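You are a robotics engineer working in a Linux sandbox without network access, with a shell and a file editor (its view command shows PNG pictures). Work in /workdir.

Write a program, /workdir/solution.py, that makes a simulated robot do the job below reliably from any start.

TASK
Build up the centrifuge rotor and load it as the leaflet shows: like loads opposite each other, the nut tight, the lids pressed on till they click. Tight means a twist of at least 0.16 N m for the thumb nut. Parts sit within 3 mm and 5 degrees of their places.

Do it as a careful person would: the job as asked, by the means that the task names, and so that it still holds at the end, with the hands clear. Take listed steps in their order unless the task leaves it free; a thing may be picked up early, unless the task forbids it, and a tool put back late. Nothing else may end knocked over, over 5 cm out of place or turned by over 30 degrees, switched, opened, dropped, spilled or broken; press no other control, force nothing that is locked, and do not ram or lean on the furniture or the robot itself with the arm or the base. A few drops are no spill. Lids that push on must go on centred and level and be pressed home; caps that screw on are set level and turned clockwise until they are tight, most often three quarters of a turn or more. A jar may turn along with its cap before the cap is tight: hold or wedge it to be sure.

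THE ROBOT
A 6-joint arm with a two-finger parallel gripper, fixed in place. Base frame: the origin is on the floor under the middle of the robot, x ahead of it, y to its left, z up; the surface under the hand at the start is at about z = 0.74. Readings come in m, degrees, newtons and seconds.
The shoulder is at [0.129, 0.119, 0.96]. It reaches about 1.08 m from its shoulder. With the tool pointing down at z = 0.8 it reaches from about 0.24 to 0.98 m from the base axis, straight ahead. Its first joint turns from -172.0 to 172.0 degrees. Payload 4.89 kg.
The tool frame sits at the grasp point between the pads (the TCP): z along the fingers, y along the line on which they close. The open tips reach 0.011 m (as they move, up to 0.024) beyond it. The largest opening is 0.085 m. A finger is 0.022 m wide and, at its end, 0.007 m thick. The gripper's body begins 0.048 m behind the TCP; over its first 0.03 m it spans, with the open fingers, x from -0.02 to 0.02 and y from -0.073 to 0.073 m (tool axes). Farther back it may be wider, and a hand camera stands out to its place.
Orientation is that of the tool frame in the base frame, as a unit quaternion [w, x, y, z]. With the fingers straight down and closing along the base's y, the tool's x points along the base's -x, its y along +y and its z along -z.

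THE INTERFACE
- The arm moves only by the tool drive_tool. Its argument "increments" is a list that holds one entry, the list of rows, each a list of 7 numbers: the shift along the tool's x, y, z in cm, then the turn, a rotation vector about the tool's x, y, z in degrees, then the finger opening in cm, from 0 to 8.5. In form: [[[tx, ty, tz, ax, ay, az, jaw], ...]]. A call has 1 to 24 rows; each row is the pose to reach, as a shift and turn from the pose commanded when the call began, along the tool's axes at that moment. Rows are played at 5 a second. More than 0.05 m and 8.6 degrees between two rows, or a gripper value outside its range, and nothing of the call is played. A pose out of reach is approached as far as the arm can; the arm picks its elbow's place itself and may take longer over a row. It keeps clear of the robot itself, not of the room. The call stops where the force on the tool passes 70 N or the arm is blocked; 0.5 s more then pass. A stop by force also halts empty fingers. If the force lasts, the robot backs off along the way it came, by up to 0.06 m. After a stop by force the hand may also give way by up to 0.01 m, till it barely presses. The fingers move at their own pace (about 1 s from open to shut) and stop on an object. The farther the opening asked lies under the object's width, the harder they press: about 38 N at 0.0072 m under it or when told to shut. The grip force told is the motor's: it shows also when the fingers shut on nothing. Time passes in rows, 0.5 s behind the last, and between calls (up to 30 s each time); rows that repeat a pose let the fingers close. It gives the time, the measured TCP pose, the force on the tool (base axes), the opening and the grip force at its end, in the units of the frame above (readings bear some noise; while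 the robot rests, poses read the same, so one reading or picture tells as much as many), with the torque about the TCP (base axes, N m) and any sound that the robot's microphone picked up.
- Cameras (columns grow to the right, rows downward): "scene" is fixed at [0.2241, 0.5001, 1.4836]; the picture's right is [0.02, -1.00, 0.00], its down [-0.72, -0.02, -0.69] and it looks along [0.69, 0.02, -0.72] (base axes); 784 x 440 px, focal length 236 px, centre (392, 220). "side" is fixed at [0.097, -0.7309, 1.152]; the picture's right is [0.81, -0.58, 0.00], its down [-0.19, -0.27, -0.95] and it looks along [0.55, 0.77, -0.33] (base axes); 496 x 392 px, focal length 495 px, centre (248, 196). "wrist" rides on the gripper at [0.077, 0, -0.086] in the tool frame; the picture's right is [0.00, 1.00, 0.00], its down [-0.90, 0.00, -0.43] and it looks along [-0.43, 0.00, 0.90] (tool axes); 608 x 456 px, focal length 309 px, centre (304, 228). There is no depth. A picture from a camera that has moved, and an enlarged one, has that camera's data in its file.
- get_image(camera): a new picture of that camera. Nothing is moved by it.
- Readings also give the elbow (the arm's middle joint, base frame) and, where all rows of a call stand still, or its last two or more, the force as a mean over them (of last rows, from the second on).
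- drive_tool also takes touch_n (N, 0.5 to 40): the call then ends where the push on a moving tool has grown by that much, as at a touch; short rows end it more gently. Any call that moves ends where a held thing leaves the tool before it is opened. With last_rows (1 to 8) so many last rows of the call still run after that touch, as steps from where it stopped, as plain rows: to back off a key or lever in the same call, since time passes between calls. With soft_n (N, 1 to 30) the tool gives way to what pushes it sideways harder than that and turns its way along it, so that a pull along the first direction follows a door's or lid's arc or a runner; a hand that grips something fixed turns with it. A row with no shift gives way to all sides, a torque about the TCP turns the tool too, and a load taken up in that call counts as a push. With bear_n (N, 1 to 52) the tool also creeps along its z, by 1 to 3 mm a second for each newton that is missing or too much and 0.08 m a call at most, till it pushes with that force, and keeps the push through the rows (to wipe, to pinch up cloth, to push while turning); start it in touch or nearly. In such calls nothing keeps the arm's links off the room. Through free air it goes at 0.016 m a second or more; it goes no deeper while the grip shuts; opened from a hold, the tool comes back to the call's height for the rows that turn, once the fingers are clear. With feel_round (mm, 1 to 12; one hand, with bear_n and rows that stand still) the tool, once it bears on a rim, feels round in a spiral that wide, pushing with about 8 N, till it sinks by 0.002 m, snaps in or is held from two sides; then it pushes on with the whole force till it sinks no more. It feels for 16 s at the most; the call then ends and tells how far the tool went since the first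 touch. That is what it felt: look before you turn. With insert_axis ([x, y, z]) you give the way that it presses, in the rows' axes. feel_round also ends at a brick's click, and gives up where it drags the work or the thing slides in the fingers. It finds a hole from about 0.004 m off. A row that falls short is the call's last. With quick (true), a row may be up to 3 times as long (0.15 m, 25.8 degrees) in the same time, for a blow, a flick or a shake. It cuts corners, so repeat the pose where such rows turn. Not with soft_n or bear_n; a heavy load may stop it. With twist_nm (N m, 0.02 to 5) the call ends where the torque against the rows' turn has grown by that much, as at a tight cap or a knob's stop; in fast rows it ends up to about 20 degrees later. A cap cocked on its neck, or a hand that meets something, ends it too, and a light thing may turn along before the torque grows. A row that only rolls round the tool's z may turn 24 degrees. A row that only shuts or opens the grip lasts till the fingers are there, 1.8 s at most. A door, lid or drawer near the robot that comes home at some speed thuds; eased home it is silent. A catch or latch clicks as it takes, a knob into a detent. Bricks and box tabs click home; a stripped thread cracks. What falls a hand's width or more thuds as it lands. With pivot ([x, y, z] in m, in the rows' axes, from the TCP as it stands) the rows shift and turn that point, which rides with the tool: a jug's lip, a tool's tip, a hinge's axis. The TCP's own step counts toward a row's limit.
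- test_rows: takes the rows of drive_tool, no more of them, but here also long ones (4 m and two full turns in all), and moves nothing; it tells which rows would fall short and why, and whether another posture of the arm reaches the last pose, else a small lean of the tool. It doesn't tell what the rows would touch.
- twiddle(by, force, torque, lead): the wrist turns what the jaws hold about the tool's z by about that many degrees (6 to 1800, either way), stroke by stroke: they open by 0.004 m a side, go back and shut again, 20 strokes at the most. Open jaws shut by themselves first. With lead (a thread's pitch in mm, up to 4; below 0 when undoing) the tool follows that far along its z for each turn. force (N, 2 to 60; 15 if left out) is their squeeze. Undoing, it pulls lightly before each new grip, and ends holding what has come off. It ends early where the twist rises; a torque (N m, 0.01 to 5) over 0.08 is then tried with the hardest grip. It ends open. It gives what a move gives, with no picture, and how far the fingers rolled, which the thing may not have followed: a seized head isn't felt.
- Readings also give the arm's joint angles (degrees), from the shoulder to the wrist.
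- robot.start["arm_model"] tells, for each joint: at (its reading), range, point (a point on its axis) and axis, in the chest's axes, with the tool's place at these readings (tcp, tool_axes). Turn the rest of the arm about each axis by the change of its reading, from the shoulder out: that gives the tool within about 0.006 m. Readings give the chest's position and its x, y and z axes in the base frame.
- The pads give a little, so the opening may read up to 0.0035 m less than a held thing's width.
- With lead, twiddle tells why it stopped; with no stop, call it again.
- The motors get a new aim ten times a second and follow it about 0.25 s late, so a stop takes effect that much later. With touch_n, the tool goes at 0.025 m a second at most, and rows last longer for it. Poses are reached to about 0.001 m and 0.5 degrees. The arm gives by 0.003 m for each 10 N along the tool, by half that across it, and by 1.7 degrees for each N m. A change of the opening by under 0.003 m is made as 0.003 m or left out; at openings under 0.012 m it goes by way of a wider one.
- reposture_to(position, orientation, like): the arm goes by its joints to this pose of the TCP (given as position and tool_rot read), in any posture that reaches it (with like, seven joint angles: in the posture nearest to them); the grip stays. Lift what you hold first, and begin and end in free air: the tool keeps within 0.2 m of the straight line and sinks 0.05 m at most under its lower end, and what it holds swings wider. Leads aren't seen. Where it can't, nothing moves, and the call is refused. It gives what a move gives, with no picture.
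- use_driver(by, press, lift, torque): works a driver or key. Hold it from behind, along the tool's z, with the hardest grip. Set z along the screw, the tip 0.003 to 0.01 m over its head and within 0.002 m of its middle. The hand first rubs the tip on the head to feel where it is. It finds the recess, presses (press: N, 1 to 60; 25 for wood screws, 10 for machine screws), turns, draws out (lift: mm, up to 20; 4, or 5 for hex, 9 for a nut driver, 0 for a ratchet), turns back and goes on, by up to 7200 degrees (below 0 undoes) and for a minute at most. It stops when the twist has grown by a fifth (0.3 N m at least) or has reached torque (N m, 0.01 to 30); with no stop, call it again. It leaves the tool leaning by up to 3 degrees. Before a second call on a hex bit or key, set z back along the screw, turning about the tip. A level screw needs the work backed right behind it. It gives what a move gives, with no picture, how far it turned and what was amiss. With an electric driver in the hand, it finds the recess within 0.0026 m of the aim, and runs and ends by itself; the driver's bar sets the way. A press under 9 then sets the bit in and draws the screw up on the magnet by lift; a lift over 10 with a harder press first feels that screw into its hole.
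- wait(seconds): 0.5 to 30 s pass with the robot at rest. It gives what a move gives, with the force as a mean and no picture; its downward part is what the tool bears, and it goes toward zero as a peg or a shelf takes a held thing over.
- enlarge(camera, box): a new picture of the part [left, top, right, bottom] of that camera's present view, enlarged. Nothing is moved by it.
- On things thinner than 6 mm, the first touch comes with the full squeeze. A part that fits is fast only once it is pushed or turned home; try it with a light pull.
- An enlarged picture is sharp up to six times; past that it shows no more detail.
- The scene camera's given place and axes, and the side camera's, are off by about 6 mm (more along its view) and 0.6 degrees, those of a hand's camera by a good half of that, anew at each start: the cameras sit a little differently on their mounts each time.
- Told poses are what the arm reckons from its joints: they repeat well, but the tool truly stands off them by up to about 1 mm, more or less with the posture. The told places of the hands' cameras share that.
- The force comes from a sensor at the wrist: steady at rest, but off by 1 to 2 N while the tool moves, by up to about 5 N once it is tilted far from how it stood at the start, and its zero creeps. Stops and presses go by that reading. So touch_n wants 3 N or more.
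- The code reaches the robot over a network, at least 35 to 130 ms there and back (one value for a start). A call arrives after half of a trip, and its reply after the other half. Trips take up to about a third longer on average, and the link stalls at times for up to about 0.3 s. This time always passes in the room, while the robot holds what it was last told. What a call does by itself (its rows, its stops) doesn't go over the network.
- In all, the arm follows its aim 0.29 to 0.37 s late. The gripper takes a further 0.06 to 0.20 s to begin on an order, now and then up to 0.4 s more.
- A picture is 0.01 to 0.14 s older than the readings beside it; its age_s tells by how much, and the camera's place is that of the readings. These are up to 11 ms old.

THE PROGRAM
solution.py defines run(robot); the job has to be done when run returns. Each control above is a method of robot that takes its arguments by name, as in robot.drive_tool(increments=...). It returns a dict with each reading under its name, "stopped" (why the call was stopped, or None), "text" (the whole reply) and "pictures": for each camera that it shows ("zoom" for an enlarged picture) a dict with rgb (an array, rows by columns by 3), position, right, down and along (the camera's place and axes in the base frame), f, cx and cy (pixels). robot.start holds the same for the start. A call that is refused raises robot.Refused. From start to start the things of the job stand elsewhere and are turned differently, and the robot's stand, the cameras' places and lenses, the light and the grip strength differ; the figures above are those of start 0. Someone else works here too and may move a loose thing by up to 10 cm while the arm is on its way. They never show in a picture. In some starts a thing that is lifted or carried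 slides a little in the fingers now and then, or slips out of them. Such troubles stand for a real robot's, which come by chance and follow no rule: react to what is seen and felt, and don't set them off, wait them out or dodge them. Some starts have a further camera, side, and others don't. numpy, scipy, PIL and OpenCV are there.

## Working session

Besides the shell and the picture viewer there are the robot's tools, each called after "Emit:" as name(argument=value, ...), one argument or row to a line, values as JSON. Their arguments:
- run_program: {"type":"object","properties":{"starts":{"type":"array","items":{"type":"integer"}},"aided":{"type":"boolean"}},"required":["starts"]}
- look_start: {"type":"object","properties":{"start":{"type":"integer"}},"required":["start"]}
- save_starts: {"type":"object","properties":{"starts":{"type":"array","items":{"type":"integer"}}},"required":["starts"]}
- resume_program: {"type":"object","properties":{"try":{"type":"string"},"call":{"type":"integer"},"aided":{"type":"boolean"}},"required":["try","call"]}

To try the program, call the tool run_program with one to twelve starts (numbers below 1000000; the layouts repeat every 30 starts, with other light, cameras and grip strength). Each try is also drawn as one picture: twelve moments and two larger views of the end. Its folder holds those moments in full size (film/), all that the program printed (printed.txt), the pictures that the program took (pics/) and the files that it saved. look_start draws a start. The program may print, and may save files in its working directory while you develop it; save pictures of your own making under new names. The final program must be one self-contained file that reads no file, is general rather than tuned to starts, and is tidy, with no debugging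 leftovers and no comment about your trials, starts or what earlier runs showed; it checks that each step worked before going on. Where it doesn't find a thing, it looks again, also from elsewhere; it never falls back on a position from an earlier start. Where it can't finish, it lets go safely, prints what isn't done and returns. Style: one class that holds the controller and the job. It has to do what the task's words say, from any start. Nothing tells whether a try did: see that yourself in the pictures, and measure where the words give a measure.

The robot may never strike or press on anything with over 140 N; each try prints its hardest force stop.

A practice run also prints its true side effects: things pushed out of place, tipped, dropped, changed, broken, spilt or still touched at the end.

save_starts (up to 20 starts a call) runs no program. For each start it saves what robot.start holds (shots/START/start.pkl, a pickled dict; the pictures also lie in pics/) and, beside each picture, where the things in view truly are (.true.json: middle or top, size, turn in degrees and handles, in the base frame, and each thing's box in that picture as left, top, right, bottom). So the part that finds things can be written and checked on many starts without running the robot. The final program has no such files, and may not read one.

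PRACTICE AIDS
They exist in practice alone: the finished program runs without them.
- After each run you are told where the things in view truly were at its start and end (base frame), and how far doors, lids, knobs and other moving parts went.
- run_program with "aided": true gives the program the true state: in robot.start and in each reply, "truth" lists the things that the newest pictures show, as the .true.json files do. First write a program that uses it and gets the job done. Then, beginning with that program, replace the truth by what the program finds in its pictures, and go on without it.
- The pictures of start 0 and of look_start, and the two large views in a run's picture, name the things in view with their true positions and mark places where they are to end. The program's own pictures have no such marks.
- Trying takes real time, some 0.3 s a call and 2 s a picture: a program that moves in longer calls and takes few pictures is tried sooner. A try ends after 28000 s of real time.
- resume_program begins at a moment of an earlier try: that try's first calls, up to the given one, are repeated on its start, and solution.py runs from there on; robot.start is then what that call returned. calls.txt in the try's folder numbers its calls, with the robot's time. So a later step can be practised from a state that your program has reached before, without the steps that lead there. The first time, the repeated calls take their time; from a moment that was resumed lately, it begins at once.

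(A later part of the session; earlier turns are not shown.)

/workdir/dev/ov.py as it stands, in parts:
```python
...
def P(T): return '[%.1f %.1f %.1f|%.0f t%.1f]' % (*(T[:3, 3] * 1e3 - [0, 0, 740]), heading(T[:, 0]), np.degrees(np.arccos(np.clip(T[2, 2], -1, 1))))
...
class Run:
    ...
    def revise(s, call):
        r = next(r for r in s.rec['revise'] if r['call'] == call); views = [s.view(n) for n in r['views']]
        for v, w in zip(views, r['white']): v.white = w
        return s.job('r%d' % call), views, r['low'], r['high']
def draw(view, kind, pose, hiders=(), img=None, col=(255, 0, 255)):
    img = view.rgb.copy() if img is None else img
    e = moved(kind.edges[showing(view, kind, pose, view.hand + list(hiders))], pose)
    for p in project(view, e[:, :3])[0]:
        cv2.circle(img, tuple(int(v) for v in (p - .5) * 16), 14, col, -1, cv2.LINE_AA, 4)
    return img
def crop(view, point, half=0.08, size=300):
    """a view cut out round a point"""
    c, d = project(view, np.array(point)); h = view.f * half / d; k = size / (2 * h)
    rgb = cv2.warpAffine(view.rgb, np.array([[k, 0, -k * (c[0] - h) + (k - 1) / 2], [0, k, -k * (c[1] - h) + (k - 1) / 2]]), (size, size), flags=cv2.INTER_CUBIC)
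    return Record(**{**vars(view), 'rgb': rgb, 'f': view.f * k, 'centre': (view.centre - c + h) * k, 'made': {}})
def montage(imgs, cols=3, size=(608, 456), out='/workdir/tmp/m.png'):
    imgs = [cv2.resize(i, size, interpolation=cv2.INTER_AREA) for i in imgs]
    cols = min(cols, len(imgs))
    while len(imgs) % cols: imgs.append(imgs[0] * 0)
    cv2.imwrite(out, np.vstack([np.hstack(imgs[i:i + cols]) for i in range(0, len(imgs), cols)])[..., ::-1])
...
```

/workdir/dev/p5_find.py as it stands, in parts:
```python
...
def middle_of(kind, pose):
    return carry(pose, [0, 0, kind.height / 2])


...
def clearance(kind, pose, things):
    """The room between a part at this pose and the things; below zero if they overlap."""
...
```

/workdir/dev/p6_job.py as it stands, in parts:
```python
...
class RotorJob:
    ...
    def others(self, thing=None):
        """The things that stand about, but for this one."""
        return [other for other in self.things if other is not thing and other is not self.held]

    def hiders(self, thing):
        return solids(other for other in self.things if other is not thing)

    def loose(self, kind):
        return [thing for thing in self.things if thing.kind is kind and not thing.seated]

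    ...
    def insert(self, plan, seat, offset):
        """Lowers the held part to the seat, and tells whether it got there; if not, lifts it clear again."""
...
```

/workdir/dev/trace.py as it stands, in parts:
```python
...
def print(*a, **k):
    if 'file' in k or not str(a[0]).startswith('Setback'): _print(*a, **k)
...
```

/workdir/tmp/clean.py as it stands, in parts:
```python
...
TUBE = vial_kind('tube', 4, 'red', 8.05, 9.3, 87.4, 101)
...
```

```bash
cd /workdir; cat dev/p2_kinds.py dev/p4_arm.py
```

```text
# ---------------------------------------------------------------- the parts (z up from the foot)

def disc(radius, z):
    """Blocks that fill a cylinder."""
    return [block(0.92 * radius, 0.38 * radius, z, turn('z', a)) for a in (0, 45, 90, 135)]


def grounded(edges, pose):
    """The pose shifted so that the edges are centred on the z axis and reach down to zero."""
    points = carry(pose, edges[:, :3])
    low, high = points.min(0), points.max(0)
    return shift(*-(low + high)[:2] / 2, -low[2]) @ pose


def make_kind(name, count, paint, period, edges, solid, hull, rests=(), grips=(), clear=0.0):
    """A kind of part.

    It looks the same after a turn by period (0: any turn). Its solid blocks hide things, and its
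    hull blocks are kept clear of. Rests are the turns in which it can lie, besides upright.
    Grips are pairs of a closing direction and a width, with the heights at which to take it.
    Clear is how far it is believed in without its colour showing.
    """
    edges = np.vstack(edges)
    return Record(name=name, count=count, paint=paint, period=period, edges=edges, solid=solid, hull=hull,
                  rests=[grounded(edges, rest) for rest in [np.eye(4), *rests]], grips=grips, clear=clear,
                  height=edges[:, 2].max(), radius=np.hypot(edges[:, 0], edges[:, 1]).max(),
                  skin=np.unique(np.round(edges[:, :3] / 0.005), axis=0, return_index=True)[1])


def stand_kind():
    edges = [loft([ring(0, 95, 95, 2, 2), ring(10, 95, 95, 2, 2), ring(11, 94, 94, 1, 2)], spacing=6),
             loft([ring(11, 22), ring(15, 17), ring(46, 17)], skip=[1]),
             loft([ring(46, 7, 7, 1.6, 3), ring(76.7, 7, 7, 1.6, 3), ring(80, 5, 5, 0.1, 3)]),
             loft([ring(80, 4), ring(93, 4), ring(95, 3)], skip=[0, 1])]
    solid = [block(94, 94, (0, 11)), *disc(17, (11, 46)), block(6.5, 6.5, (46, 77)), block(3, 3, (80, 93))]
    hull = [block(95, 95, (0, 11)), block(17, 17, (11, 46)), block(7, 7, (46, 95))]
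    return make_kind('stand', 1, 'plain', 90, edges, solid, hull)


def rotor_kind():
    half = [(75.2, 0), (81.1, 5.9), (81.1, 22), (73.5, 22), (70, 18.5), (70, 11.5),
            (62.2, 11.5), (62.2, 18.5), (58.7, 22)]
    outline = np.array(half + [(-x, z) for x, z in half[::-1]])
    arm = loft([np.c_[outline, np.full(len(outline), y)] for y in (29.9, 36.8)], turn('x', 90), 4)
    hub = loft([ring(12, 16, 16, 9.3), ring(35, 16, 16, 9.3), ring(36, 15, 15, 8.3),
                ring(36, 7.2, 7.2, 0.2), ring(34, 7.2, 7.2, 0.2)], skip=[0, 4])
    y = (-36.8, -29.9)
    beam = [block(59, y, (0, 22)), block(75, y, (0, 11.5)),
            block((73, 81), y, (6, 22)), block((-81, -73), y, (6, 22))]
    quarters = [turn('z', a) for a in (0, 90, 180, 270)]
    solid = [b for q in quarters for b in placed(beam, q)]
    solid += [block(31, 31, (0, 12)), block(15.5, 11, (0, 35)), block(11, 15.5, (0, 35))]
    hull = [block(81.1, y, (0, 22), q) for q in quarters] + [block(31, 31, (0, 12)), block(16, 16, (0, 36))]
    return make_kind('rotor', 1, 'black', 90, [moved(arm, q) for q in quarters] + [hub], solid, hull,
                     [turn('x', 180)], [(0, 32, [27])])


def nut_kind():
    edges = [loft([ring(2, 4.4), ring(0, 4.4), ring(0, 15.1), ring(16, 15.1), ring(16, 4.4), ring(14, 4.4)],
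                  skip=[0, 5])]
    return make_kind('nut', 1, 'yellow', 0, edges, disc(15, (0, 16)), disc(15.1, (0, 16)),
                     [turn('x', 90)], [(0, 30, [12])])


def bucket_kind():
    wall = [ring(z, 29 - inset, 20 - inset, 6 - inset)
            for z, inset in [(0, 1.6), (2, 0), (65.3, 0), (66.3, 1), (66.3, 2), (65.3, 3), (64, 3)]]
    pin = loft([ring(29, 3.5)[::2], ring(36.3, 3.5)[::2], ring(37, 2.8)[::2]],
               shift(z=0.0492) @ turn('y', 90), skip=[1])
    return make_kind('bucket', 4, 'plain', 180, [loft(wall, spacing=3, skip=[6]), pin, moved(pin, turn('z', 180))],
                     [block(28, 19, (1, 63))], [block(29, 20, (0, 66.3)), block(37, 3.5, (45.7, 52.7))],
                     [turn('x', 90), turn('y', 80.3), turn('x', 180)],
                     [(90, 40, [61, 35]), (0, 58, [62, 30])])


def adapter_kind(paint, radius, holes):
    body = [ring(z, 25.55 - inset, 16.55 - inset, 2, 1) for z, inset in [(0, 1), (1.7, 0), (73, 0)]]
    bores = [loft([ring(73, radius + 4), ring(73, radius + 1), ring(72, radius), ring(70, radius)],
                  shift(x * MM), skip=[0, 3]) for x in holes]
    return make_kind(paint + ' adapter', 2, paint, 180, [loft(body, spacing=3), *bores],
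                     [block(24.5, 15.5, (1, 71))], [block(25.6, 16.6, (0, 73))],
                     [turn('x', 90), turn('y', 90), turn('x', 180)],
                     [(90, 33, [72, 45]), (0, 51, [72, 45])])


def vial_kind(name, count, paint, body, cap, shoulder, height):
    crown = [ring(height - 1 + np.sin(a), cap - 1 + np.cos(a)) for a in np.linspace(0, np.pi / 2, 5)]
    edges = [loft([ring(0, body - 0.6), ring(0.6, body), ring(shoulder, body)], spacing=4, skip=[2], painted=False),
             loft([ring(shoulder, cap), *crown])]
    return make_kind(name, count, paint, 0, edges, disc(cap, (shoulder, height - 1)) + disc(body, (1, shoulder)),
                     disc(cap, (0, height)), [turn('x', 89)],
                     [(0, 2 * cap, [height - 9]), (0, 2 * body, [60, 25])])


def lid_kind():
    rim = loft([ring(0, 32.2, 23.3, 7.8), ring(8, 32.2, 23.3, 7.8), ring(10.25, 29.9, 21, 5.6)])
    dome = loft([ring(10.25, 29.9, 21, 5.6), ring(55, 29.9, 21, 5.6), ring(57.2, 27.7, 18.8, 3.4)],
                spacing=4, skip=[0], painted=False)
    return make_kind('lid', 4, 'teal', 180, [rim, dome], [block(30.7, 21.8, (0.5, 8))],
                     [block(32.2, 23.3, (0, 10)), block(29.9, 21, (10, 57.2))],
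                     [turn('x', 92.6), turn('y', 92.6), turn('x', 180)],
                     [(90, 42, [38]), (0, 60, [38, 30]), (0, 64.4, [4]), (90, 46.6, [4])], 0.75)


def rack_kind():
    holes = [(x, side * y, r) for x, y, r in [(-50.5, 26, 9.5), (-0.5, 26, 9.5), (51.5, 29, 13.5)]
             for side in (1, -1)]
    bores = [loft([ring(35, r + 3), ring(35, r), ring(33, r)], shift(x * MM, y * MM), skip=[0, 2])[::2]
             for x, y, r in holes]
    body = loft([ring(0, 75, 50, 0.5, 1), ring(35, 75, 50, 0.5, 1)], spacing=5)
    return make_kind('rack', 1, 'plain', 360, [body, *bores], [block(74, 49, (0, 34))], [block(75, 50, (0, 35))])


STAND, ROTOR, NUT, BUCKET, LID, RACK = (
    stand_kind(), rotor_kind(), nut_kind(), bucket_kind(), lid_kind(), rack_kind())
BLUE, YELLOW = adapter_kind('blue', 8.5, [-12.5, 12.5]), adapter_kind('yellow', 13, [0])
TUBE = vial_kind('tube', 4, 'red', 8.05, 9.3, 87.4, 101)
BOTTLE = vial_kind('bottle', 2, 'green', 12.05, 13.6, 87.0, 100.3)
KINDS = [BLUE, YELLOW, BOTTLE, TUBE, ROTOR, LID, NUT, STAND, RACK, BUCKET]


def empty_seats():
    """The seats to fill, in the leaflet's order.

    Each has its pose on the part that fills another seat (or on the stand), the height above
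    that pose at which the two first meet, and how far the tool may lean there.
    """
    def seat(kind, on, pose, entry, lean=47):
        return Record(kind=kind, on=on, pose=pose, entry=entry, lean=lean, part=None, done=False)

    rotor = seat(ROTOR, None, shift(z=0.046), 0.049)
    nut = seat(NUT, rotor, shift(z=0.045), 0.004)
    buckets = [seat(BUCKET, rotor, turn('z', a) @ shift(0, 0.0661, -0.0343), 0.057, 17) for a in (0, 180, 90, 270)]
    adapters = [seat(kind, bucket, shift(z=0.0036), 0.063, 17)
                for kind, bucket in zip((BLUE, BLUE, YELLOW, YELLOW), buckets)]
    tubes = [seat(TUBE, adapter, shift(x, 0, 0.0059), 0.067) for adapter in adapters[:2] for x in (-0.0125, 0.0125)]
    bottles = [seat(BOTTLE, adapter, shift(z=0.0059), 0.067) for adapter in adapters[2:]]
    lids = [seat(LID, bucket, shift(z=0.0597), 0.017, 17) for bucket in buckets]
    return [rotor, nut, *buckets, *adapters, *tubes, *bottles, *lids]



# ---------------------------------------------------------------- the arm and its hand

def hand_at(x, y, z, yaw, lean=0.0):
    """The tool pointing down, turned by yaw and leaning about its closing axis."""
    return shift(x, y, z) @ turn('z', yaw) @ turn('y', 180 + lean)


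def measure_arm(start):
    """The link lengths and joint ranges, from the arm's own model."""
    model = start['arm_model']
    base, shoulder, _, elbow, wrist, knuckle, flange = np.array(model['point'])
    side, reach, spin = np.array(model['axis'])[[1, 5, 6]]
    centre = knuckle + reach * ((flange - knuckle) @ reach)
    return Record(foot=base + start['chest position'], side=(knuckle - base) @ side,
                  upper=np.linalg.norm(np.cross(elbow - shoulder, side)),
                  fore=np.linalg.norm(np.cross(wrist - elbow, side)),
                  wrist=np.linalg.norm(centre - knuckle), hand=(model['tcp'] - centre) @ spin,
                  limits=np.delete(np.array(model['range']), 2, axis=0))


def joints_for(arm, tool):
    """The six joint angles (degrees) for a tool pose, elbow up; None if it is out of reach."""
    centre = tool[:3, 3] - arm.hand * tool[:3, 2] - arm.foot
    radius = np.hypot(*centre[:2])
    if radius < arm.side + 0.05:
        return None
    swing = np.arctan2(centre[1], centre[0]) - np.arcsin(arm.side / radius)
    out = np.array([np.cos(swing), np.sin(swing), 0.0])
    side = np.array([-out[1], out[0], 0.0])
    link = unit(np.cross(tool[:3, 2], side))
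    wrist = centre - arm.wrist * link
    span = np.array([wrist @ out, wrist[2]])
    bend = (span @ span - arm.upper ** 2 - arm.fore ** 2) / (2 * arm.upper * arm.fore)
    if abs(bend) > 1:
        return None
    bend = np.arccos(bend)
    lift = np.arctan2(*span) - np.arctan2(arm.fore * np.sin(bend), arm.upper + arm.fore * np.cos(bend))
    return np.degrees([swing, lift, bend, lift + bend + np.arctan2(link[2], link @ out),
                       np.arccos(np.clip(tool[:3, 2] @ side, -1, 1)),
                       np.arctan2(link @ tool[:3, 1], -link @ tool[:3, 0])])


def posture(arm, angles):
    """The tool pose at these joint angles, and the chain of points from elbow to wrist."""
    swing, lift, bend, tip, tilt, spin = np.radians(angles)
    out = np.array([np.cos(swing), np.sin(swing), 0.0])
    side = np.array([-out[1], out[0], 0.0])
    link = np.cos(tip - lift - bend) * out + np.sin(tip - lift - bend) * UP
    elbow = arm.foot + arm.upper * (np.sin(lift) * out + np.cos(lift) * UP)
    wrist = elbow + arm.fore * (np.sin(lift + bend) * out + np.cos(lift + bend) * UP)
    centre = wrist + arm.side * side + arm.wrist * link
    z = np.cos(tilt) * side + np.sin(tilt) * np.cross(side, link)
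    x = -np.cos(spin) * link - np.sin(spin) * np.cross(z, link)
    tool = shift(*centre + arm.hand * z)
    tool[:3, :3] = np.c_[x, np.cross(z, x), z]
    return tool, np.array([elbow, wrist, wrist + arm.side * side, centre])


def rows_between(start, goal, step=0.045):
    """How many rows it takes from one pose to another, with at most step (m) and 8 degrees to a row."""
    six = as_six(inverse(start) @ goal)
    return max(np.linalg.norm(six[:3]) / step, np.degrees(np.linalg.norm(six[3:])) / 8)


def line(start, goal, step=0.045):
    six, count = as_six(inverse(start) @ goal), int(rows_between(start, goal, step)) + 1
    return [start @ nudge(six * k / count) for k in range(1, count + 1)]


def arc(arm, start, goal):
    """The poses of the way on which all joints turn evenly."""
    ends = joints_for(arm, start), joints_for(arm, goal)
    way = [posture(arm, angles)[0] for angles in np.linspace(*ends, 9)]
    count = 8 * max(map(rows_between, way, way[1:]))
    return [posture(arm, angles)[0] for angles in np.linspace(*ends, int(count) + 2)[1:]]


def lean_of(tool):
    return np.degrees(np.arccos(np.clip(-tool[2, 2], -1, 1)))


def tip_reach(width):
    """How far the finger tips reach beyond the tool's origin at this opening."""
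    return np.sqrt(0.0565 ** 2 - (width / 2 - 0.005) ** 2) - 0.0314


def hand_blocks(width):
    """The hand in the tool frame: pads first, then links, palm, body and camera."""
    h, t = width / 2 / MM, tip_reach(width) / MM
    finger = [(11, (h, h + 6.5), (t - 37.5, t)), (7.5, (h + 6.5, h + 13.5), (t - 45, t - 6)),
              (14, (h, h + 32), (t - 60, t - 38)), (19.5, (20, 61 + 12 * h / 42.5), (-95, t - 55))]
    return [block(*sizes, turn('z', a)) for sizes in finger for a in (0, 180)] + [
        block(20, 42, (-100, -48)), block(36, 36, (-220, -97)),
        block((-57, -33), 15, (-122, -78)), block((62, 100), 13, (-118, -78))]


@functools.lru_cache(None)
def hand_points(millimetres):
    """Points all over the hand at this opening."""
    points = []
    for pose, half in hand_blocks(millimetres * MM):
        spacing = 0.007 if half.min() < 0.03 else 0.016
        grid = np.array(list(itertools.product(*[np.linspace(-1, 1, int(2 * h / spacing) + 2) for h in half])))
        points.append(carry(pose, grid[np.abs(grid).max(1) == 1] * half))
    return np.vstack(points)


@functools.lru_cache(None)
def holds_for(name):
    """The ways to hold a kind of part: the tool's pose in the part's frame, widths and a cost."""
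    kind, holds = next(kind for kind in KINDS if kind.name == name), []
    for rank, (closing, width, heights) in enumerate(kind.grips):
        for (order, height), lean, bite in itertools.product(enumerate(heights), range(-165, 181, 15), (8, 4, 0)):
            tool = (hand_at(0, 0, height * MM, closing - 90, lean) @ shift(z=bite * MM - tip_reach(width * MM)))
            openings = [opening for opening in (round(width) + extra for extra in (18, 11, 7))
                        if gap(carry(tool, hand_points(opening)), kind.hull) > 1.0 * MM
                        and gap(carry(tool @ shift(z=-0.02), hand_points(opening)), kind.hull) > 1.0 * MM]
            snug = gap(carry(tool, hand_points(round(width))), kind.hull) > -0.8 * MM
            if openings and snug and kind.height / MM - height + bite >= 4.5:
                holds.append(Record(tool=tool, width=round(width), openings=openings,
                                    cost=1.5 * rank + 0.5 * order + (8 - bite) / 4))
    return holds
```

```bash
cd /workdir; cat tmp/chaos2.py; cat tmp/tc4.py; cat tmp/pl.py; cat dev/trace.py; cat dev/lg.sh dev/sb.sh
```

```text
def hook(job):
    rnd = random.Random(int(abs(job.tool[0, 3]) * 1e6) + _CFG.get('seed', 0) + int(job.first['f'] * 100))
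    insert = RotorJob.insert; had = set()
    def chaos(self, plan, seat, offset):
        if id(seat) not in had:
            had.add(id(seat))
            if rnd.random() < _CFG['p'].get(seat.kind.name, 0.2):
                part = self.held
                high = self.raised(shift(*(seat.entry + 0.02) * UP) @ self.place_of(seat) @ plan.spin @ inverse(part.grip), self.outline())
                k = rnd.choice([0.003, 0.008, 0.025])
                goal = shift(rnd.uniform(-k, k), rnd.uniform(-k, k), 0.005) @ high @ turn('z', rnd.uniform(-12, 12)) @ turn('y', rnd.uniform(-5, 5))
                self.travel(goal)
                self.note(self.robot.drive_tool(increments=[[[0, 0, 0, 0, 0, 0, min(8.5, self.width * 100 + 1.5)]] * 3])); self.jaw = min(WIDEST, self.width)
                self.held = None
                _say('!! CHAOS', part.kind.name, _p(part.pose))
                self.lose(part, 'was dropped')
        return insert(self, plan, seat, offset)
    RotorJob.insert = chaos
import sys; sys.path.insert(0,'dev'); sys.path.insert(0,'tmp')
from ov import *
for a in sys.argv[1:]:
    name,call=a.split(':'); call=int(call)
    r=Run(name); job,views,low,high=r.revise(call); t0=time.process_time()
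    before=list(job.things); F=[]; c=job.candidates; job.candidates=lambda *a:(lambda x:(F.extend(x),x)[1])(c(*a))
    job.revise(views,low,high,(lying_flat,.42),(tumbled,.3))
    print(name,call,'%.0fs'%(time.process_time()-t0),'missing',[k.name for k in KINDS for _ in range(job.missing(k))])
    print('   gone',[t.kind.name+P(t.pose) for t in before if not any(t is u for u in job.things)])
    new=[t for t in job.things if not any(t is u for u in before)]
    print('   new ',[t.kind.name+P(t.pose)+''.join(' q%.2f r%.2f'%(f.share,f.rating) for f in F if f.pose is t.pose) for t in new],flush=True)
    job.things=[t for t in job.things if not any(t is u for u in new)]; shown=[]
    for k in KINDS:
        fs=[f for f in sorted(F,key=lambda f:-f.rating) if f.kind is k]; seen=[]
        for f in fs:
            if len(seen)<4 and all(np.linalg.norm(middle_of(k,f.pose)-middle_of(k,g.pose))>0.01 or abs(f.pose[:3,2]@g.pose[:3,2]-1)>.05 for g in seen):
                seen.append(f); print('      ',k.name,P(f.pose),'q%.2f r%.2f'%(f.share,f.rating),'foot %.2f'%job.footing(k,f.pose,3*MM),middle_of(k,f.pose).round(3))
        shown+=seen[:1]
    montage([draw(crop(v,middle_of(f.kind,f.pose),0.09,340),f.kind,f.pose,job.hiders(None)) for f in shown for v in views],4,(340,340),'/workdir/tmp/m_%s_%d.png'%(name,call))
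"""re-plans from snapshots, to compare with the log"""
import sys,re; sys.path.insert(0,'dev')
from ov import *
print(len(hand_points(51)))
name=sys.argv[1]; r=Run(name); L=open(r.dir+'/log.txt').read().split('advance ========')[1:]
tags=sorted([f.split('/')[-1][:-4] for f in glob.glob(r.dir+'/snap/a*.pkl')],key=lambda t:int(t[1:]))
if len(sys.argv)>2: tags=sys.argv[2:]
class Done(BaseException): pass
for tag in tags:
    job=r.job(tag); seat=next(s for s in job.seats if not s.done)
    if job.ground is None or job.mishap is not None or seat.part or job.held: continue
    t0=time.process_time()
    def take(p): 
        old=re.findall(r' %s +plan -> (cost.*?\))'%(int(tag[1:])+1),open(r.dir+'/log.txt').read())
        new='cost %.1f (hold %.1f w%d take %.1f o%d lean %d leave %.1f o%d lean %d)' % (p.cost, p.hold.cost, p.hold.width, p.take.cost, p.take.opening * 1e3, lean_of(p.take.tool), p.leave.cost, p.leave.opening * 1e3, lean_of(p.leave.tool))
        print(tag,seat.kind.name,'%.1fs'%(time.process_time()-t0),new,'' if old and old[0]==new else 'WAS %s'%old[:1]); raise Done
    job.take=take; job.drag=lambda p:print(tag,'drag')
    try: job.fetch(seat)
    except Done: pass


# ================================================================ DEV HARNESS
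import pickle, time, traceback, os, json, random
_T0 = time.time(); _LOG = open('log.txt', 'w', buffering=1); _REC = dict(replies=[], fits=[], views=[], revise=[]); _DEPTH = [0]; _NPIC = [0]; _NCALL = [0]
_CFG = json.load(open('/workdir/tmp/cfg.json')) if os.path.exists('/workdir/tmp/cfg.json') else {}
def _say(*a): print('%4d %4d' % (time.time() - _T0, _NCALL[0]), ' ' * _DEPTH[0], *a, file=_LOG)
def _p(T): return '[%.1f %.1f %.1f|%.0f t%.1f]' % (*(T[:3, 3] * 1e3 - [0, 0, 740]), heading(T[:, 0]), np.degrees(np.arccos(np.clip(T[2, 2], -1, 1))))
def _d(A, B):
    six = as_six(inverse(A) @ B); return '(%.1f %.1f %.1f|%.1f %.1f %.1f)' % (*six[:3] * 1e3, *np.degrees(six[3:]))
class _Stop(BaseException): pass
class _Robot:
    def __init__(s, r): s.r = r; s.start = r.start; s.Refused = r.Refused; s.clock = 0
    def __getattr__(s, name):
        def call(**kw):
            _NCALL[0] += 1
            try: r = getattr(s.r, name)(**kw)
            except s.Refused as e:
                _say('REFUSED', name, str(e)[:200]); _REC['replies'].append((name, kw, 'refused')); raise
            if name in ('get_image', 'enlarge'): _NPIC[0] += 1
            s.clock = r.get('clock', s.clock)
            _REC['replies'].append((name, kw, {k: ({c: {a: b for a, b in p.items() if a != 'rgb'} for c, p in v.items()} if k == 'pictures' else v) for k, v in r.items()}))
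            extra = {k: v for k, v in r.items() if k in ('heard', 'would fall short', 'fingers rolled') or k.startswith('out of')}
            if name in ('drive_tool', 'twiddle') and (r['stopped'] or extra):
                _say('.', name[:5], *[v for k, v in kw.items() if k != 'increments'], 'z %.1f' % (r['position'][2] * 1e3 - 740), r['force'], r['wrist_torque'], r['grip_width'], (r['stopped'] or '').replace('the force on the tool', 'F')[:60 if 'force on' not in (r['stopped'] or '') else 20], str(extra or '')[:150])
            elif extra: _say('.', name, str(extra)[:150])
            return r
        return call
def _trace(name, before=None, after=None):
    f = getattr(RotorJob, name)
    def g(self, *a, **k):
        pre = before(self, *a, **k) if before else None
        if isinstance(pre, str): _say(name, pre)
        _DEPTH[0] += 1
        try: r = f(self, *a, **k)
        except Exception as e:
            if not getattr(e, 'said', 0): _say('!!', name, e if isinstance(e, RuntimeError) else 'BUG ' + traceback.format_exc(), 'clock', self.robot.clock); e.said = 1
            raise
        finally: _DEPTH[0] -= 1
        if after:
            t = after(self, r, pre, *a, **k)
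            if t: _say(name, '->', t)
        return r
    setattr(RotorJob, name, g)
_best_fit = best_fit; _LAST = []
def best_fit(kind, starts, views, others, prior, frame=None):
    r = _best_fit(kind, starts, views, others, prior, frame)
    _REC['fits'].append(dict(call=_NCALL[0], kind=kind.name, pose=r[1], score=r[0], start=starts[0][1], prior=prior, frame=frame, views=[v.n for v in views], hiders=others))
    _LAST[:] = [(r, starts[0][1], frame)]; return r
def _pic(self, r, pre, *a):
    r.n = _NPIC[0] - 1; _REC['views'].append(dict(n=r.n, tool=r.tool, f=r.f, centre=r.centre, width=self.width, white=r.white, mount=self.mount, call=_NCALL[0], held=self.held and self.held.kind.name))
def _confirm(self, r, pre, thing, views, prior):
    if not _LAST: return prior is not ON_TABLE and '%s UNSEEN' % thing.kind.name
    if prior is not ON_TABLE or r < .45: return '%s q%.2f %s %s #%d' % (thing.kind.name, r, _p(_LAST[0][0][1]), _d(_LAST[0][1], _LAST[0][0][1]), len(_REC['fits']) - 1)
def _grip(self, r, pre):
    (q, B), A, F = _LAST[0]
    return 'q%.2f %s foot %s #%d' % (q, _d(np.eye(4), inverse(F) @ B @ inverse(A) @ F), (F[:3, :3].T @ (B[:3, 3] - A[:3, 3]) * 1e3).round(1), len(_REC['fits']) - 1)
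def _things(self, *a, **k): return ' '.join('%s%s' % (t.kind.name[:3], _p(t.pose)) for t in self.things if not t.seated) + ' missing ' + str([k.name for k in KINDS if self.missing(k)])
class _P(pickle.Pickler):
    def persistent_id(s, o):
        for k in KINDS:
            if o is k: return k.name
class _U(pickle.Unpickler):
    def persistent_load(s, n): return next(k for k in KINDS if k.name == n)
def _state(self): return {k: (v if k != 'first' else dict(v, rgb=np.broadcast_to(np.uint8(0), v['rgb'].shape)[..., :0])) for k, v in vars(self).items() if k not in ('robot', 'room', 'clutter')}
def _snap(self, tag):
    os.makedirs('snap', exist_ok=True); key = float(self.room.sum()), self.clutter is None or len(self.clutter)
    if _REC.get('roomkey') != key: _REC['roomkey'] = key; _REC['room'] = 'room%d.npy' % _NCALL[0]; np.save('snap/' + _REC['room'], self.room.astype(np.float16)); np.save('snap/c' + _REC['room'], np.zeros((0, 3)) if self.clutter is None else self.clutter.astype(np.float32))
    _P(open('snap/%s%d.pkl' % (tag, _NCALL[0]), 'wb')).dump((_state(self), _REC['room']))
def _advance(self, seat):
    _snap(self, 'a')
    if time.time() - _T0 > _CFG.get('limit', 3000): raise _Stop('time limit')
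    if _CFG.get('until') and seat.kind.name == _CFG['until']: raise _Stop('until')
    return '======== %s %d clock %s' % (seat.kind.name, [s is seat for s in self.seats].index(True), self.robot.clock)
def _revise(self, views, low, high, *rounds):
    _snap(self, 'r'); _REC['revise'].append(dict(call=_NCALL[0], views=[v.n for v in views], low=low, high=high, ways=[(w.__name__, l) for w, l in rounds], white=[v.white for v in views]))
_trace('picture', None, _pic)
_trace('confirm', lambda s, t, v, p: _LAST.clear(), _confirm)
_trace('measure_grip', None, _grip)
_trace('revise', _revise, lambda s, *a: s.ground is None and _things(s) or 'missing %s' % [k.name for k in KINDS if s.missing(k)])
_FOUND = []
_trace('candidates', None, lambda s, r, *a: _FOUND.extend(r))
_trace('add', None, lambda s, r, pre, k, p: s.ground is not None and k.name + _p(p) + ''.join(' q%.2f r%.2f' % (f.share, f.rating) for f in _FOUND if f.pose is p))
_trace('survey', lambda s: '')
_trace('search', lambda s, p: str(p.round(3)))
_trace('calibrate', None, lambda s, *a: '%s %s' % ((s.mount[:3, 3] * 1e3).round(2), _d(s.told_mount, s.mount)))
_trace('advance', _advance)
_trace('occupy', None, lambda s, r, pre, seat, part: r and 'seat err ' + _d(s.place_of(seat) @ turn('z', 0 if not part.kind.period else part.kind.period * round(heading((inverse(s.place_of(seat)) @ part.pose)[:, 0]) / part.kind.period)), part.pose))
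_trace('plan', None, lambda s, r, *a: 'none' if not r else 'cost %.1f (hold %.1f w%d take %.1f o%d lean %d leave %.1f o%d lean %d) %s' % (r.cost, r.hold.cost, r.hold.width, r.take.cost, r.take.opening * 1e3, lean_of(r.take.tool), r.leave.cost, r.leave.opening * 1e3, lean_of(r.leave.tool), _p(r.part.pose)))
_trace('take', None, lambda s, *a: 'width %.1f clock %s' % (s.width * 1e3, s.robot.clock))
_trace('insert', None, lambda s, r, pre, plan, seat, off: '%s left %.1f' % (r, 1e3 * (s.held.pose[2, 3] - s.place_of(seat)[2, 3])))
_trace('tighten', None, lambda s, r, pre, seat: 'q%.2f %s' % (_LAST[0][0][0], _p(seat.part.pose)))
for _n in ('set_down', 'travel', 'look_at', 'load', 'fetch', 'drag'): _trace(_n)
_print = print
def print(*a, **k):
    if 'file' in k or not str(a[0]).startswith('Setback'): _print(*a, **k)
def run(robot):
    wrapped = _Robot(robot)
    try:
        for folder, call, until in _CFG.get('resumes', []):
            state = _U(open('/workdir/runs/%s/snap/a%d.pkl' % (folder, call), 'rb')).load()[0]
            if np.linalg.norm(state['tool'][:3, 3] - robot.start['position']) < 0.003: _CFG.update(resume=[folder, call], until=until)
        if _CFG.get('resume'):
            folder, call = _CFG['resume']; _NCALL[0] = call
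            state, room = _U(open('/workdir/runs/%s/snap/a%d.pkl' % (folder, call), 'rb')).load()
            job = RotorJob.__new__(RotorJob); job.blocked = []; job.searched = None; vars(job).update(state); job.robot = wrapped
            job.room = np.load('/workdir/runs/%s/snap/%s' % (folder, room)).astype(float)
            _c = '/workdir/runs/%s/snap/c%s' % (folder, room); job.clutter = np.load(_c).astype(float) if os.path.exists(_c) else np.repeat(np.argwhere(job.room == 0) * ROOM_CELL + ROOM_LOW, 4, 0)
        else: job = RotorJob(wrapped)
        if _CFG.get('hook'): exec(open(_CFG['hook']).read(), globals()); hook(job)
        job.work()
    except _Stop as e: _say('STOP', e); print('STOP', e)
    except Exception: _say(traceback.format_exc()); print(traceback.format_exc()[-100:])
    finally:
        import resource; _say('END clock %s cpu %.0f rss %d MB' % (wrapped.clock, time.process_time(), resource.getrusage(0).ru_maxrss / 1024))
        _REC['start'] = robot.start; pickle.dump(_REC, open('rec.pkl', 'wb'))
#!/bin/sh
# lg.sh RUN fromcall tocall
awk -v a=$2 -v b=$3 '$2>=a && $2<=b' /workdir/runs/$1/log.txt | grep -v "close_in -> " | grep -v "\. drive_tool.*[0-9]  $" | sed 's/: the force on the tool.*//; s/drive_tool //; s/measure_grip/grip/' | cut -c6-${4:-170}
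#!/bin/sh
# setbacks of runs
for d in "$@"; do echo "== $d $(tail -1 $d/log.txt)"; grep -h '!!\|add ->\|insert -> False' $d/log.txt | sed 's/  */ /g; s/ clock / @/; s/^ *[0-9]* //; s/out of the fingers//; s/is not where it was/MOVED/' | cut -c1-75 | tr '\n' ';' | cut -c1-${W:-1300}; echo; done
```

```bash
cd /workdir; sh dev/lg.sh 026_start44 540 760 170 | head -70
```

```text
 552     confirm -> rotor q0.60 [680.0 88.5 45.7|106 t0.0] (-0.2 0.2 0.0|0.0 -0.0 -0.3) #167
 552     add -> tube[804.4 3.1 8.0|-178 t89.0] q0.46 r0.10
 552    revise -> missing []
 552  advance ======== tube 12 clock 1060.6
 552    plan -> none
 552    plan -> none
 553    plan -> cost 0.0 (hold 0.0 w19 take 0.0 o37 lean 0 leave 0.0 o27 lean 0) [783.1 -120.2 5.0|6 t0.0]
 558      confirm -> tube q0.88 [783.2 -120.5 5.0|63 t0.0] (-0.1 -0.1 -0.0|-0.0 0.0 -0.6) #172
 562     take -> width 18.5 clock 1107.0
 564      confirm -> blue adapter q0.93 [743.4 106.5 15.2|-74 t0.0] (-0.4 0.5 0.0|-0.0 -0.0 -0.3) #173
 565      grip -> q0.81 (-0.1 0.0 -0.4|-0.6 -0.0 0.0) foot [-0.1  1.  -0.5] #174
 569      grip -> q0.87 (-0.0 0.0 -0.5|-0.6 0.0 0.0) foot [ 0.   0.9 -0.5] #175
 572      . drive 6 z 130.6 [-0.6, 0.4, 2.4] [-0.05, -0.04, 0.02] 0.0185 stopped in row 6: F  
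 572     insert -> True left 1.1
 575     confirm -> tube q0.84 [739.2 118.2 21.1|76 t0.0] (-0.4 0.6 0.0|0.0 -0.0 -0.2) #176
 575     occupy -> seat err (0.0 -0.8 0.0|0.0 -0.0 149.8)
 575  advance ======== tube 13 clock 1125.4
 575    plan -> none
 575    plan -> none
 575    plan -> none
 575    plan -> none
 578     . drive 4 z 40.5 [0.2, 0.6, 0.8] [-0.09, 0.01, 0.01] 0.0035 stopped in row 12: F 
 579     !! drag the tube could not be gripped where it lay clock 1169.4
 579  advance ======== tube 13 clock 1169.4
 579   search [0.803 0.094 0.749]
 593     confirm -> rotor q0.57 [679.9 88.5 45.7|106 t0.0] (0.1 0.1 0.0|0.0 -0.0 -0.4) #177
 593     add -> tube[804.1 15.3 8.0|-179 t89.0] q0.44 r0.11
 593    revise -> missing []
 593  advance ======== tube 13 clock 1187.4
 593    plan -> none
 593    plan -> none
 593    plan -> none
 593    plan -> none
 596     . drive 4 z 40.8 [-0.3, -0.1, -0.1] [0.02, -0.06, 0.01] 0.0046 stopped in row 11: F 
 597     !! drag the tube could not be gripped where it lay clock 1234.1
 597  advance ======== tube 13 clock 1234.1
 597   search [0.803 0.026 0.749]
 611     confirm -> rotor q0.57 [679.7 88.6 45.7|106 t0.0] (0.1 0.2 0.0|0.0 0.0 0.1) #179
 611     add -> tube[804.2 14.8 8.0|-179 t89.0] q0.44 r0.12
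 611    revise -> missing []
 611  advance ======== tube 13 clock 1253.2
 611    plan -> none
 611    plan -> none
 611    plan -> none
 611    plan -> none
 614     . drive 4 z 40.5 [0.1, -0.2, 0.2] [-0.01, -0.01, 0.02] 0.0038 stopped in row 12: F 
 615     !! drag the tube could not be gripped where it lay clock 1300.0
 615  advance ======== tube 13 clock 1300.0
 615   search [0.803 0.025 0.749]
 630     confirm -> rotor q0.55 [679.7 88.5 45.7|106 t0.0] (-0.1 0.1 -0.0|-0.0 -0.0 -0.0) #182
 630     add -> tube[804.2 14.4 8.0|-178 t89.0] q0.46 r0.12
 630    revise -> missing []
 630  advance ======== tube 13 clock 1320.6
 630    plan -> none
 630    plan -> none
 630    plan -> none
 630    plan -> none
 633     . drive 4 z 40.5 [0.0, 0.6, 0.2] [-0.07, -0.02, 0.02] 0.0038 stopped in row 11: F 
 634     !! drag the tube could not be gripped where it lay clock 1366.8
 634  advance ======== tube 13 clock 1366.8
 634   search [0.803 0.025 0.749]
 648     confirm -> rotor q0.56 [679.7 88.6 45.8|106 t0.0] (0.1 -0.1 0.1|-0.0 0.0 -0.1) #185
 648     add -> tube[803.9 12.5 8.0|-178 t89.0] q0.47 r0.12
 648    revise -> missing []
 648  advance ======== tube 13 clock 1384.8
 648    plan -> none
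 648    plan -> none
 648    plan -> none
 648    plan -> none
 651     . drive 4 z 40.6 [-0.2, 0.4, 0.2] [-0.06, -0.05, 0.02] 0.0049 stopped in row 11: F 
```

```bash
cd /workdir; ls runs/026_start44 runs/026_start44/film; cat dev/ov.py; grep -n "" runs/026_start44/log.txt | sed -n '/ 5[0-5][0-9] /p' | cut -c1-170 | head -40
```

```text
runs/026_start44:
calls.txt
film
film.png
log.txt
pics
printed.txt
rec.pkl
snap
solution.py

runs/026_start44/film:
00_0s.png
01_25s.png
02_72s.png
03_129s.png
04_184s.png
05_341s.png
06_509s.png
07_708s.png
08_970s.png
09_1223s.png
10_1619s.png
11_1765s.png
"""ov.py RUN fit# | vN ... : overlay montage of recorded fits -> tmp/m.png"""
import os, sys, pickle, glob, time, cv2, numpy as np
sys.path.insert(0, '/workdir/tmp')
import clean
from clean import *
KIND = {k.name: k for k in KINDS}
class _U(pickle.Unpickler):
    def persistent_load(s, n): return KIND[n]
def P(T): return '[%.1f %.1f %.1f|%.0f t%.1f]' % (*(T[:3, 3] * 1e3 - [0, 0, 740]), heading(T[:, 0]), np.degrees(np.arccos(np.clip(T[2, 2], -1, 1))))
class Fake:
    Refused = KeyError
    def test_rows(s, **k): return {}
class Run:
    def __init__(s, name):
        s.dir = glob.glob('/workdir/runs/%s' % name)[0]
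        s.rec = pickle.load(open(s.dir + '/rec.pkl', 'rb'))
        s.files = [f for f in sorted(glob.glob(s.dir + '/pics/*.png'), key=lambda f: int(f.split('/')[-1].split('_')[0])) if not f.split('/')[-1].startswith('000_')]
        s.meta = {v['n']: v for v in s.rec['views']}
        s.files = s.files[len(s.files) - len(s.meta):]
        s.mount = s.rec['views'][-1]['mount']
    def view(s, n):
        m = s.meta[n]; rgb = cv2.imread(s.files[n])[..., ::-1].copy()
        return Record(n=n, rgb=rgb, f=m['f'], centre=m['centre'], tool=m['tool'], pose=m['tool'] @ s.mount, width=m['width'],
                      hand=placed(hand_blocks(m['width'])[:-3], m['tool']), made={}, white=m['white'])
    def fit(s, i):
        f = s.rec['fits'][i]
        return KIND[f['kind']], f['pose'], [s.view(n) for n in f['views']], f['hiders']
    def job(s, tag):
        state, room = _U(open('%s/snap/%s.pkl' % (s.dir, tag), 'rb')).load()
        job = RotorJob.__new__(RotorJob); job.blocked = []; job.searched = None; vars(job).update(state); job.robot = Fake()
        job.room = np.load('%s/snap/%s' % (s.dir, room)).astype(float)
        c = '%s/snap/c%s' % (s.dir, room); job.clutter = np.load(c).astype(float) if os.path.exists(c) else np.repeat(np.argwhere(job.room == 0) * ROOM_CELL + ROOM_LOW, 4, 0)
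        return job
    def revise(s, call):
        r = next(r for r in s.rec['revise'] if r['call'] == call); views = [s.view(n) for n in r['views']]
        for v, w in zip(views, r['white']): v.white = w
        return s.job('r%d' % call), views, r['low'], r['high']
def draw(view, kind, pose, hiders=(), img=None, col=(255, 0, 255)):
    img = view.rgb.copy() if img is None else img
    e = moved(kind.edges[showing(view, kind, pose, view.hand + list(hiders))], pose)
    for p in project(view, e[:, :3])[0]:
        cv2.circle(img, tuple(int(v) for v in (p - .5) * 16), 14, col, -1, cv2.LINE_AA, 4)
    return img
def crop(view, point, half=0.08, size=300):
    """a view cut out round a point"""
    c, d = project(view, np.array(point)); h = view.f * half / d; k = size / (2 * h)
    rgb = cv2.warpAffine(view.rgb, np.array([[k, 0, -k * (c[0] - h) + (k - 1) / 2], [0, k, -k * (c[1] - h) + (k - 1) / 2]]), (size, size), flags=cv2.INTER_CUBIC)
    return Record(**{**vars(view), 'rgb': rgb, 'f': view.f * k, 'centre': (view.centre - c + h) * k, 'made': {}})
def montage(imgs, cols=3, size=(608, 456), out='/workdir/tmp/m.png'):
    imgs = [cv2.resize(i, size, interpolation=cv2.INTER_AREA) for i in imgs]
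    cols = min(cols, len(imgs))
    while len(imgs) % cols: imgs.append(imgs[0] * 0)
    cv2.imwrite(out, np.vstack([np.hstack(imgs[i:i + cols]) for i in range(0, len(imgs), cols)])[..., ::-1])
def label(img, t):
    cv2.putText(img, t, (5, 22), 0, .6, (0, 0, 0), 4); cv2.putText(img, t, (5, 22), 0, .6, (255, 255, 0), 1); return img
if __name__ == '__main__':
    r = Run(sys.argv[1]); imgs = []
    for a in sys.argv[2:]:
        if a[0] == 'v':
            imgs.append(label(r.view(int(a[1:])).rgb, a)); continue
        kind, pose, views, hiders = r.fit(int(a))
        for v in views[:4]: imgs.append(label(draw(v, kind, pose, hiders), '#%s v%d' % (a, v.n)))
    montage(imgs, 2 if len(imgs) == 4 else 3, (480, 360))
39: 511  139    . twidd 1800 15 0.3 1.5 z 116.4 [-0.3, -0.2, -0.7] [0.02, -0.05, 0.0] 0.0423 the twist at the wrist rose to the torque asked for {'fingers rolled': 201.0}
40: 515  142   tighten -> q0.88 [680.1 88.7 82.8|-0 t0.1]
41: 515  142  advance ======== bucket 2 clock 378.7
42: 518  143    plan -> cost 1.5 (hold 1.0 w40 take 0.0 o58 lean 0 leave 0.5 o48 lean 0) [506.6 191.6 0.0|148 t0.0]
43: 523  147      confirm -> bucket q0.80 [506.5 192.1 -0.0|-32 t0.0] (-0.3 0.1 -0.0|-0.0 0.0 0.1) #23
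44: 527  151     take -> width 39.9 clock 391.6
45: 531  153      confirm -> rotor q0.75 [679.5 88.7 45.9|106 t0.1] (0.1 0.5 -0.0|0.0 -0.0 -0.1) #24
46: 532  154      measure_grip -> q0.79 (-0.3 -0.0 -0.2|-0.1 -0.1 -0.1) foot [-0.4  0.1 -0.2] #25
47: 538  158      measure_grip -> q0.77 (-0.3 -0.0 -0.2|-0.1 -0.0 -0.1) foot [-0.4  0.1 -0.2] #26
48: 543  161      . drive 6 z 91.1 [-0.1, -0.6, 0.3] [0.08, -0.06, 0.0] 0.0399 stopped in row 6: F  
49: 543  161     insert -> True left -0.4
50: 546  164     confirm -> bucket q0.88 [616.1 71.6 11.6|-74 t0.0] (-0.6 0.4 0.0|-0.0 -0.0 0.1) #27
51: 546  164     occupy -> seat err (-0.6 0.4 0.0|-0.0 -0.0 0.1)
52: 546  164  advance ======== bucket 3 clock 410.5
53: 547  165    plan -> cost 1.6 (hold 1.0 w40 take 0.1 o58 lean 0 leave 0.5 o48 lean 0) [762.6 262.3 0.0|131 t0.0]
54: 551  169      confirm -> bucket q0.58 [762.7 262.7 -0.0|-51 t0.0] (0.1 0.1 -0.0|-0.0 0.0 -0.4) #29
55: 556  173     take -> width 39.9 clock 423.1
56: 559  175      confirm -> rotor q0.74 [679.9 88.6 45.9|106 t0.1] (-0.2 -0.3 0.0|0.0 -0.0 -0.0) #30
185:2452  502      . drive 6 z 130.6 [-0.1, 0.6, 2.6] [-0.06, 0.01, 0.0] 0.0185 stopped in row 6: F  
186:2452  502     insert -> True left 0.7
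187:2455  505     confirm -> tube q0.75 [613.6 83.0 21.1|76 t0.0] (-0.4 -0.4 0.0|0.0 0.0 -0.1) #152
188:2455  505     occupy -> seat err (0.5 0.1 0.0|-0.0 0.0 149.9)
189:2455  505  advance ======== tube 11 clock 994.5
190:2457  506    plan -> cost 0.1 (hold 0.0 w19 take 0.0 o37 lean 0 leave 0.1 o27 lean 0) [731.5 -113.8 5.0|3 t0.0]
191:2463  510      confirm -> tube q0.84 [731.6 -114.1 5.0|67 t0.0] (0.0 -0.1 -0.0|-0.0 0.0 1.0) #157
192:2468  514     take -> width 18.5 clock 1006.7
193:2472  516      confirm -> blue adapter q0.87 [616.5 71.2 15.2|-74 t0.0] (0.1 -0.4 0.0|0.0 0.0 -0.2) #158
194:2473  517      measure_grip -> q0.89 (0.0 -0.1 0.3|0.2 -0.1 0.0) foot [-0.2 -0.4  0.3] #159
195:2478  521      measure_grip -> q0.82 (0.1 -0.1 0.3|0.2 -0.0 0.0) foot [-0.  -0.5  0.3] #160
196:2488  524      . drive 6 z 130.6 [0.2, -0.4, 1.8] [-0.1, -0.02, 0.01] 0.0185 stopped in row 6: F  
197:2488  524     insert -> True left 0.3
198:2493  527     confirm -> tube q0.77 [617.2 58.5 21.1|16 t0.1] (-2.9 0.1 0.0|0.0 -0.1 -0.1) #161
199:2493  527     occupy -> seat err (-0.1 -2.9 0.0|0.0 -0.0 89.9)
200:2493  527  advance ======== tube 12 clock 1025.1
201:2494  528    plan -> cost 0.0 (hold 0.0 w19 take 0.0 o37 lean 0 leave 0.0 o27 lean 0) [777.0 -170.1 5.0|-1 t0.0]
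202:2500  532      confirm -> tube q0.89 [776.9 -170.0 5.0|33 t0.1] (-0.1 0.0 -0.0|-0.0 0.1 -0.4) #166
203:2507  536     take -> width 18.5 clock 1037.4
204:2513  538     !! CHAOS tube [735.9 121.5 149.7|78 t2.8]
205:2513  538     !! load the tube was dropped clock 1042.4
206:2513  538  advance ======== tube 12 clock 1042.4
```

```bash
cd /workdir; python - <<'E'
import sys; sys.path.insert(0,'dev')
from ov import *
r=Run('026_start44')
job,views,low,high=r.revise(593)
print([v.n for v in views])
j=r.job('a593')
t=j.loose(TUBE)[0]
imgs=[draw(crop(v,middle_of(TUBE,t.pose),0.14,480),TUBE,t.pose,j.hiders(t)) for v in views]
montage(imgs,2,(480,480))
print(P(t.pose), [ (x.kind.name,P(x.pose)) for x in j.things if not x.seated])
print(clearance(TUBE,t.pose,j.others(t)))
E
```

```text
[181, 182, 183, 184]
[804.1 15.3 8.0|-179 t89.0] [('rack', '[751.0 -167.3 0.0|-97 t0.0]'), ('stand', '[680.7 88.4 -0.0|15 t0.1]'), ('lid', '[850.5 -212.8 23.6|106 t92.6]'), ('lid', '[847.9 -341.9 23.6|-165 t92.6]'), ('lid', '[502.2 -316.4 23.6|5 t92.6]'), ('lid', '[697.2 -364.6 23.6|-43 t92.6]'), ('bottle', '[681.8 -294.5 -0.0|-12 t0.0]'), ('bottle', '[650.6 -242.5 -0.0|-12 t0.0]'), ('tube', '[804.1 15.3 8.0|-179 t89.0]')]
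-0.0005942107771521616
```

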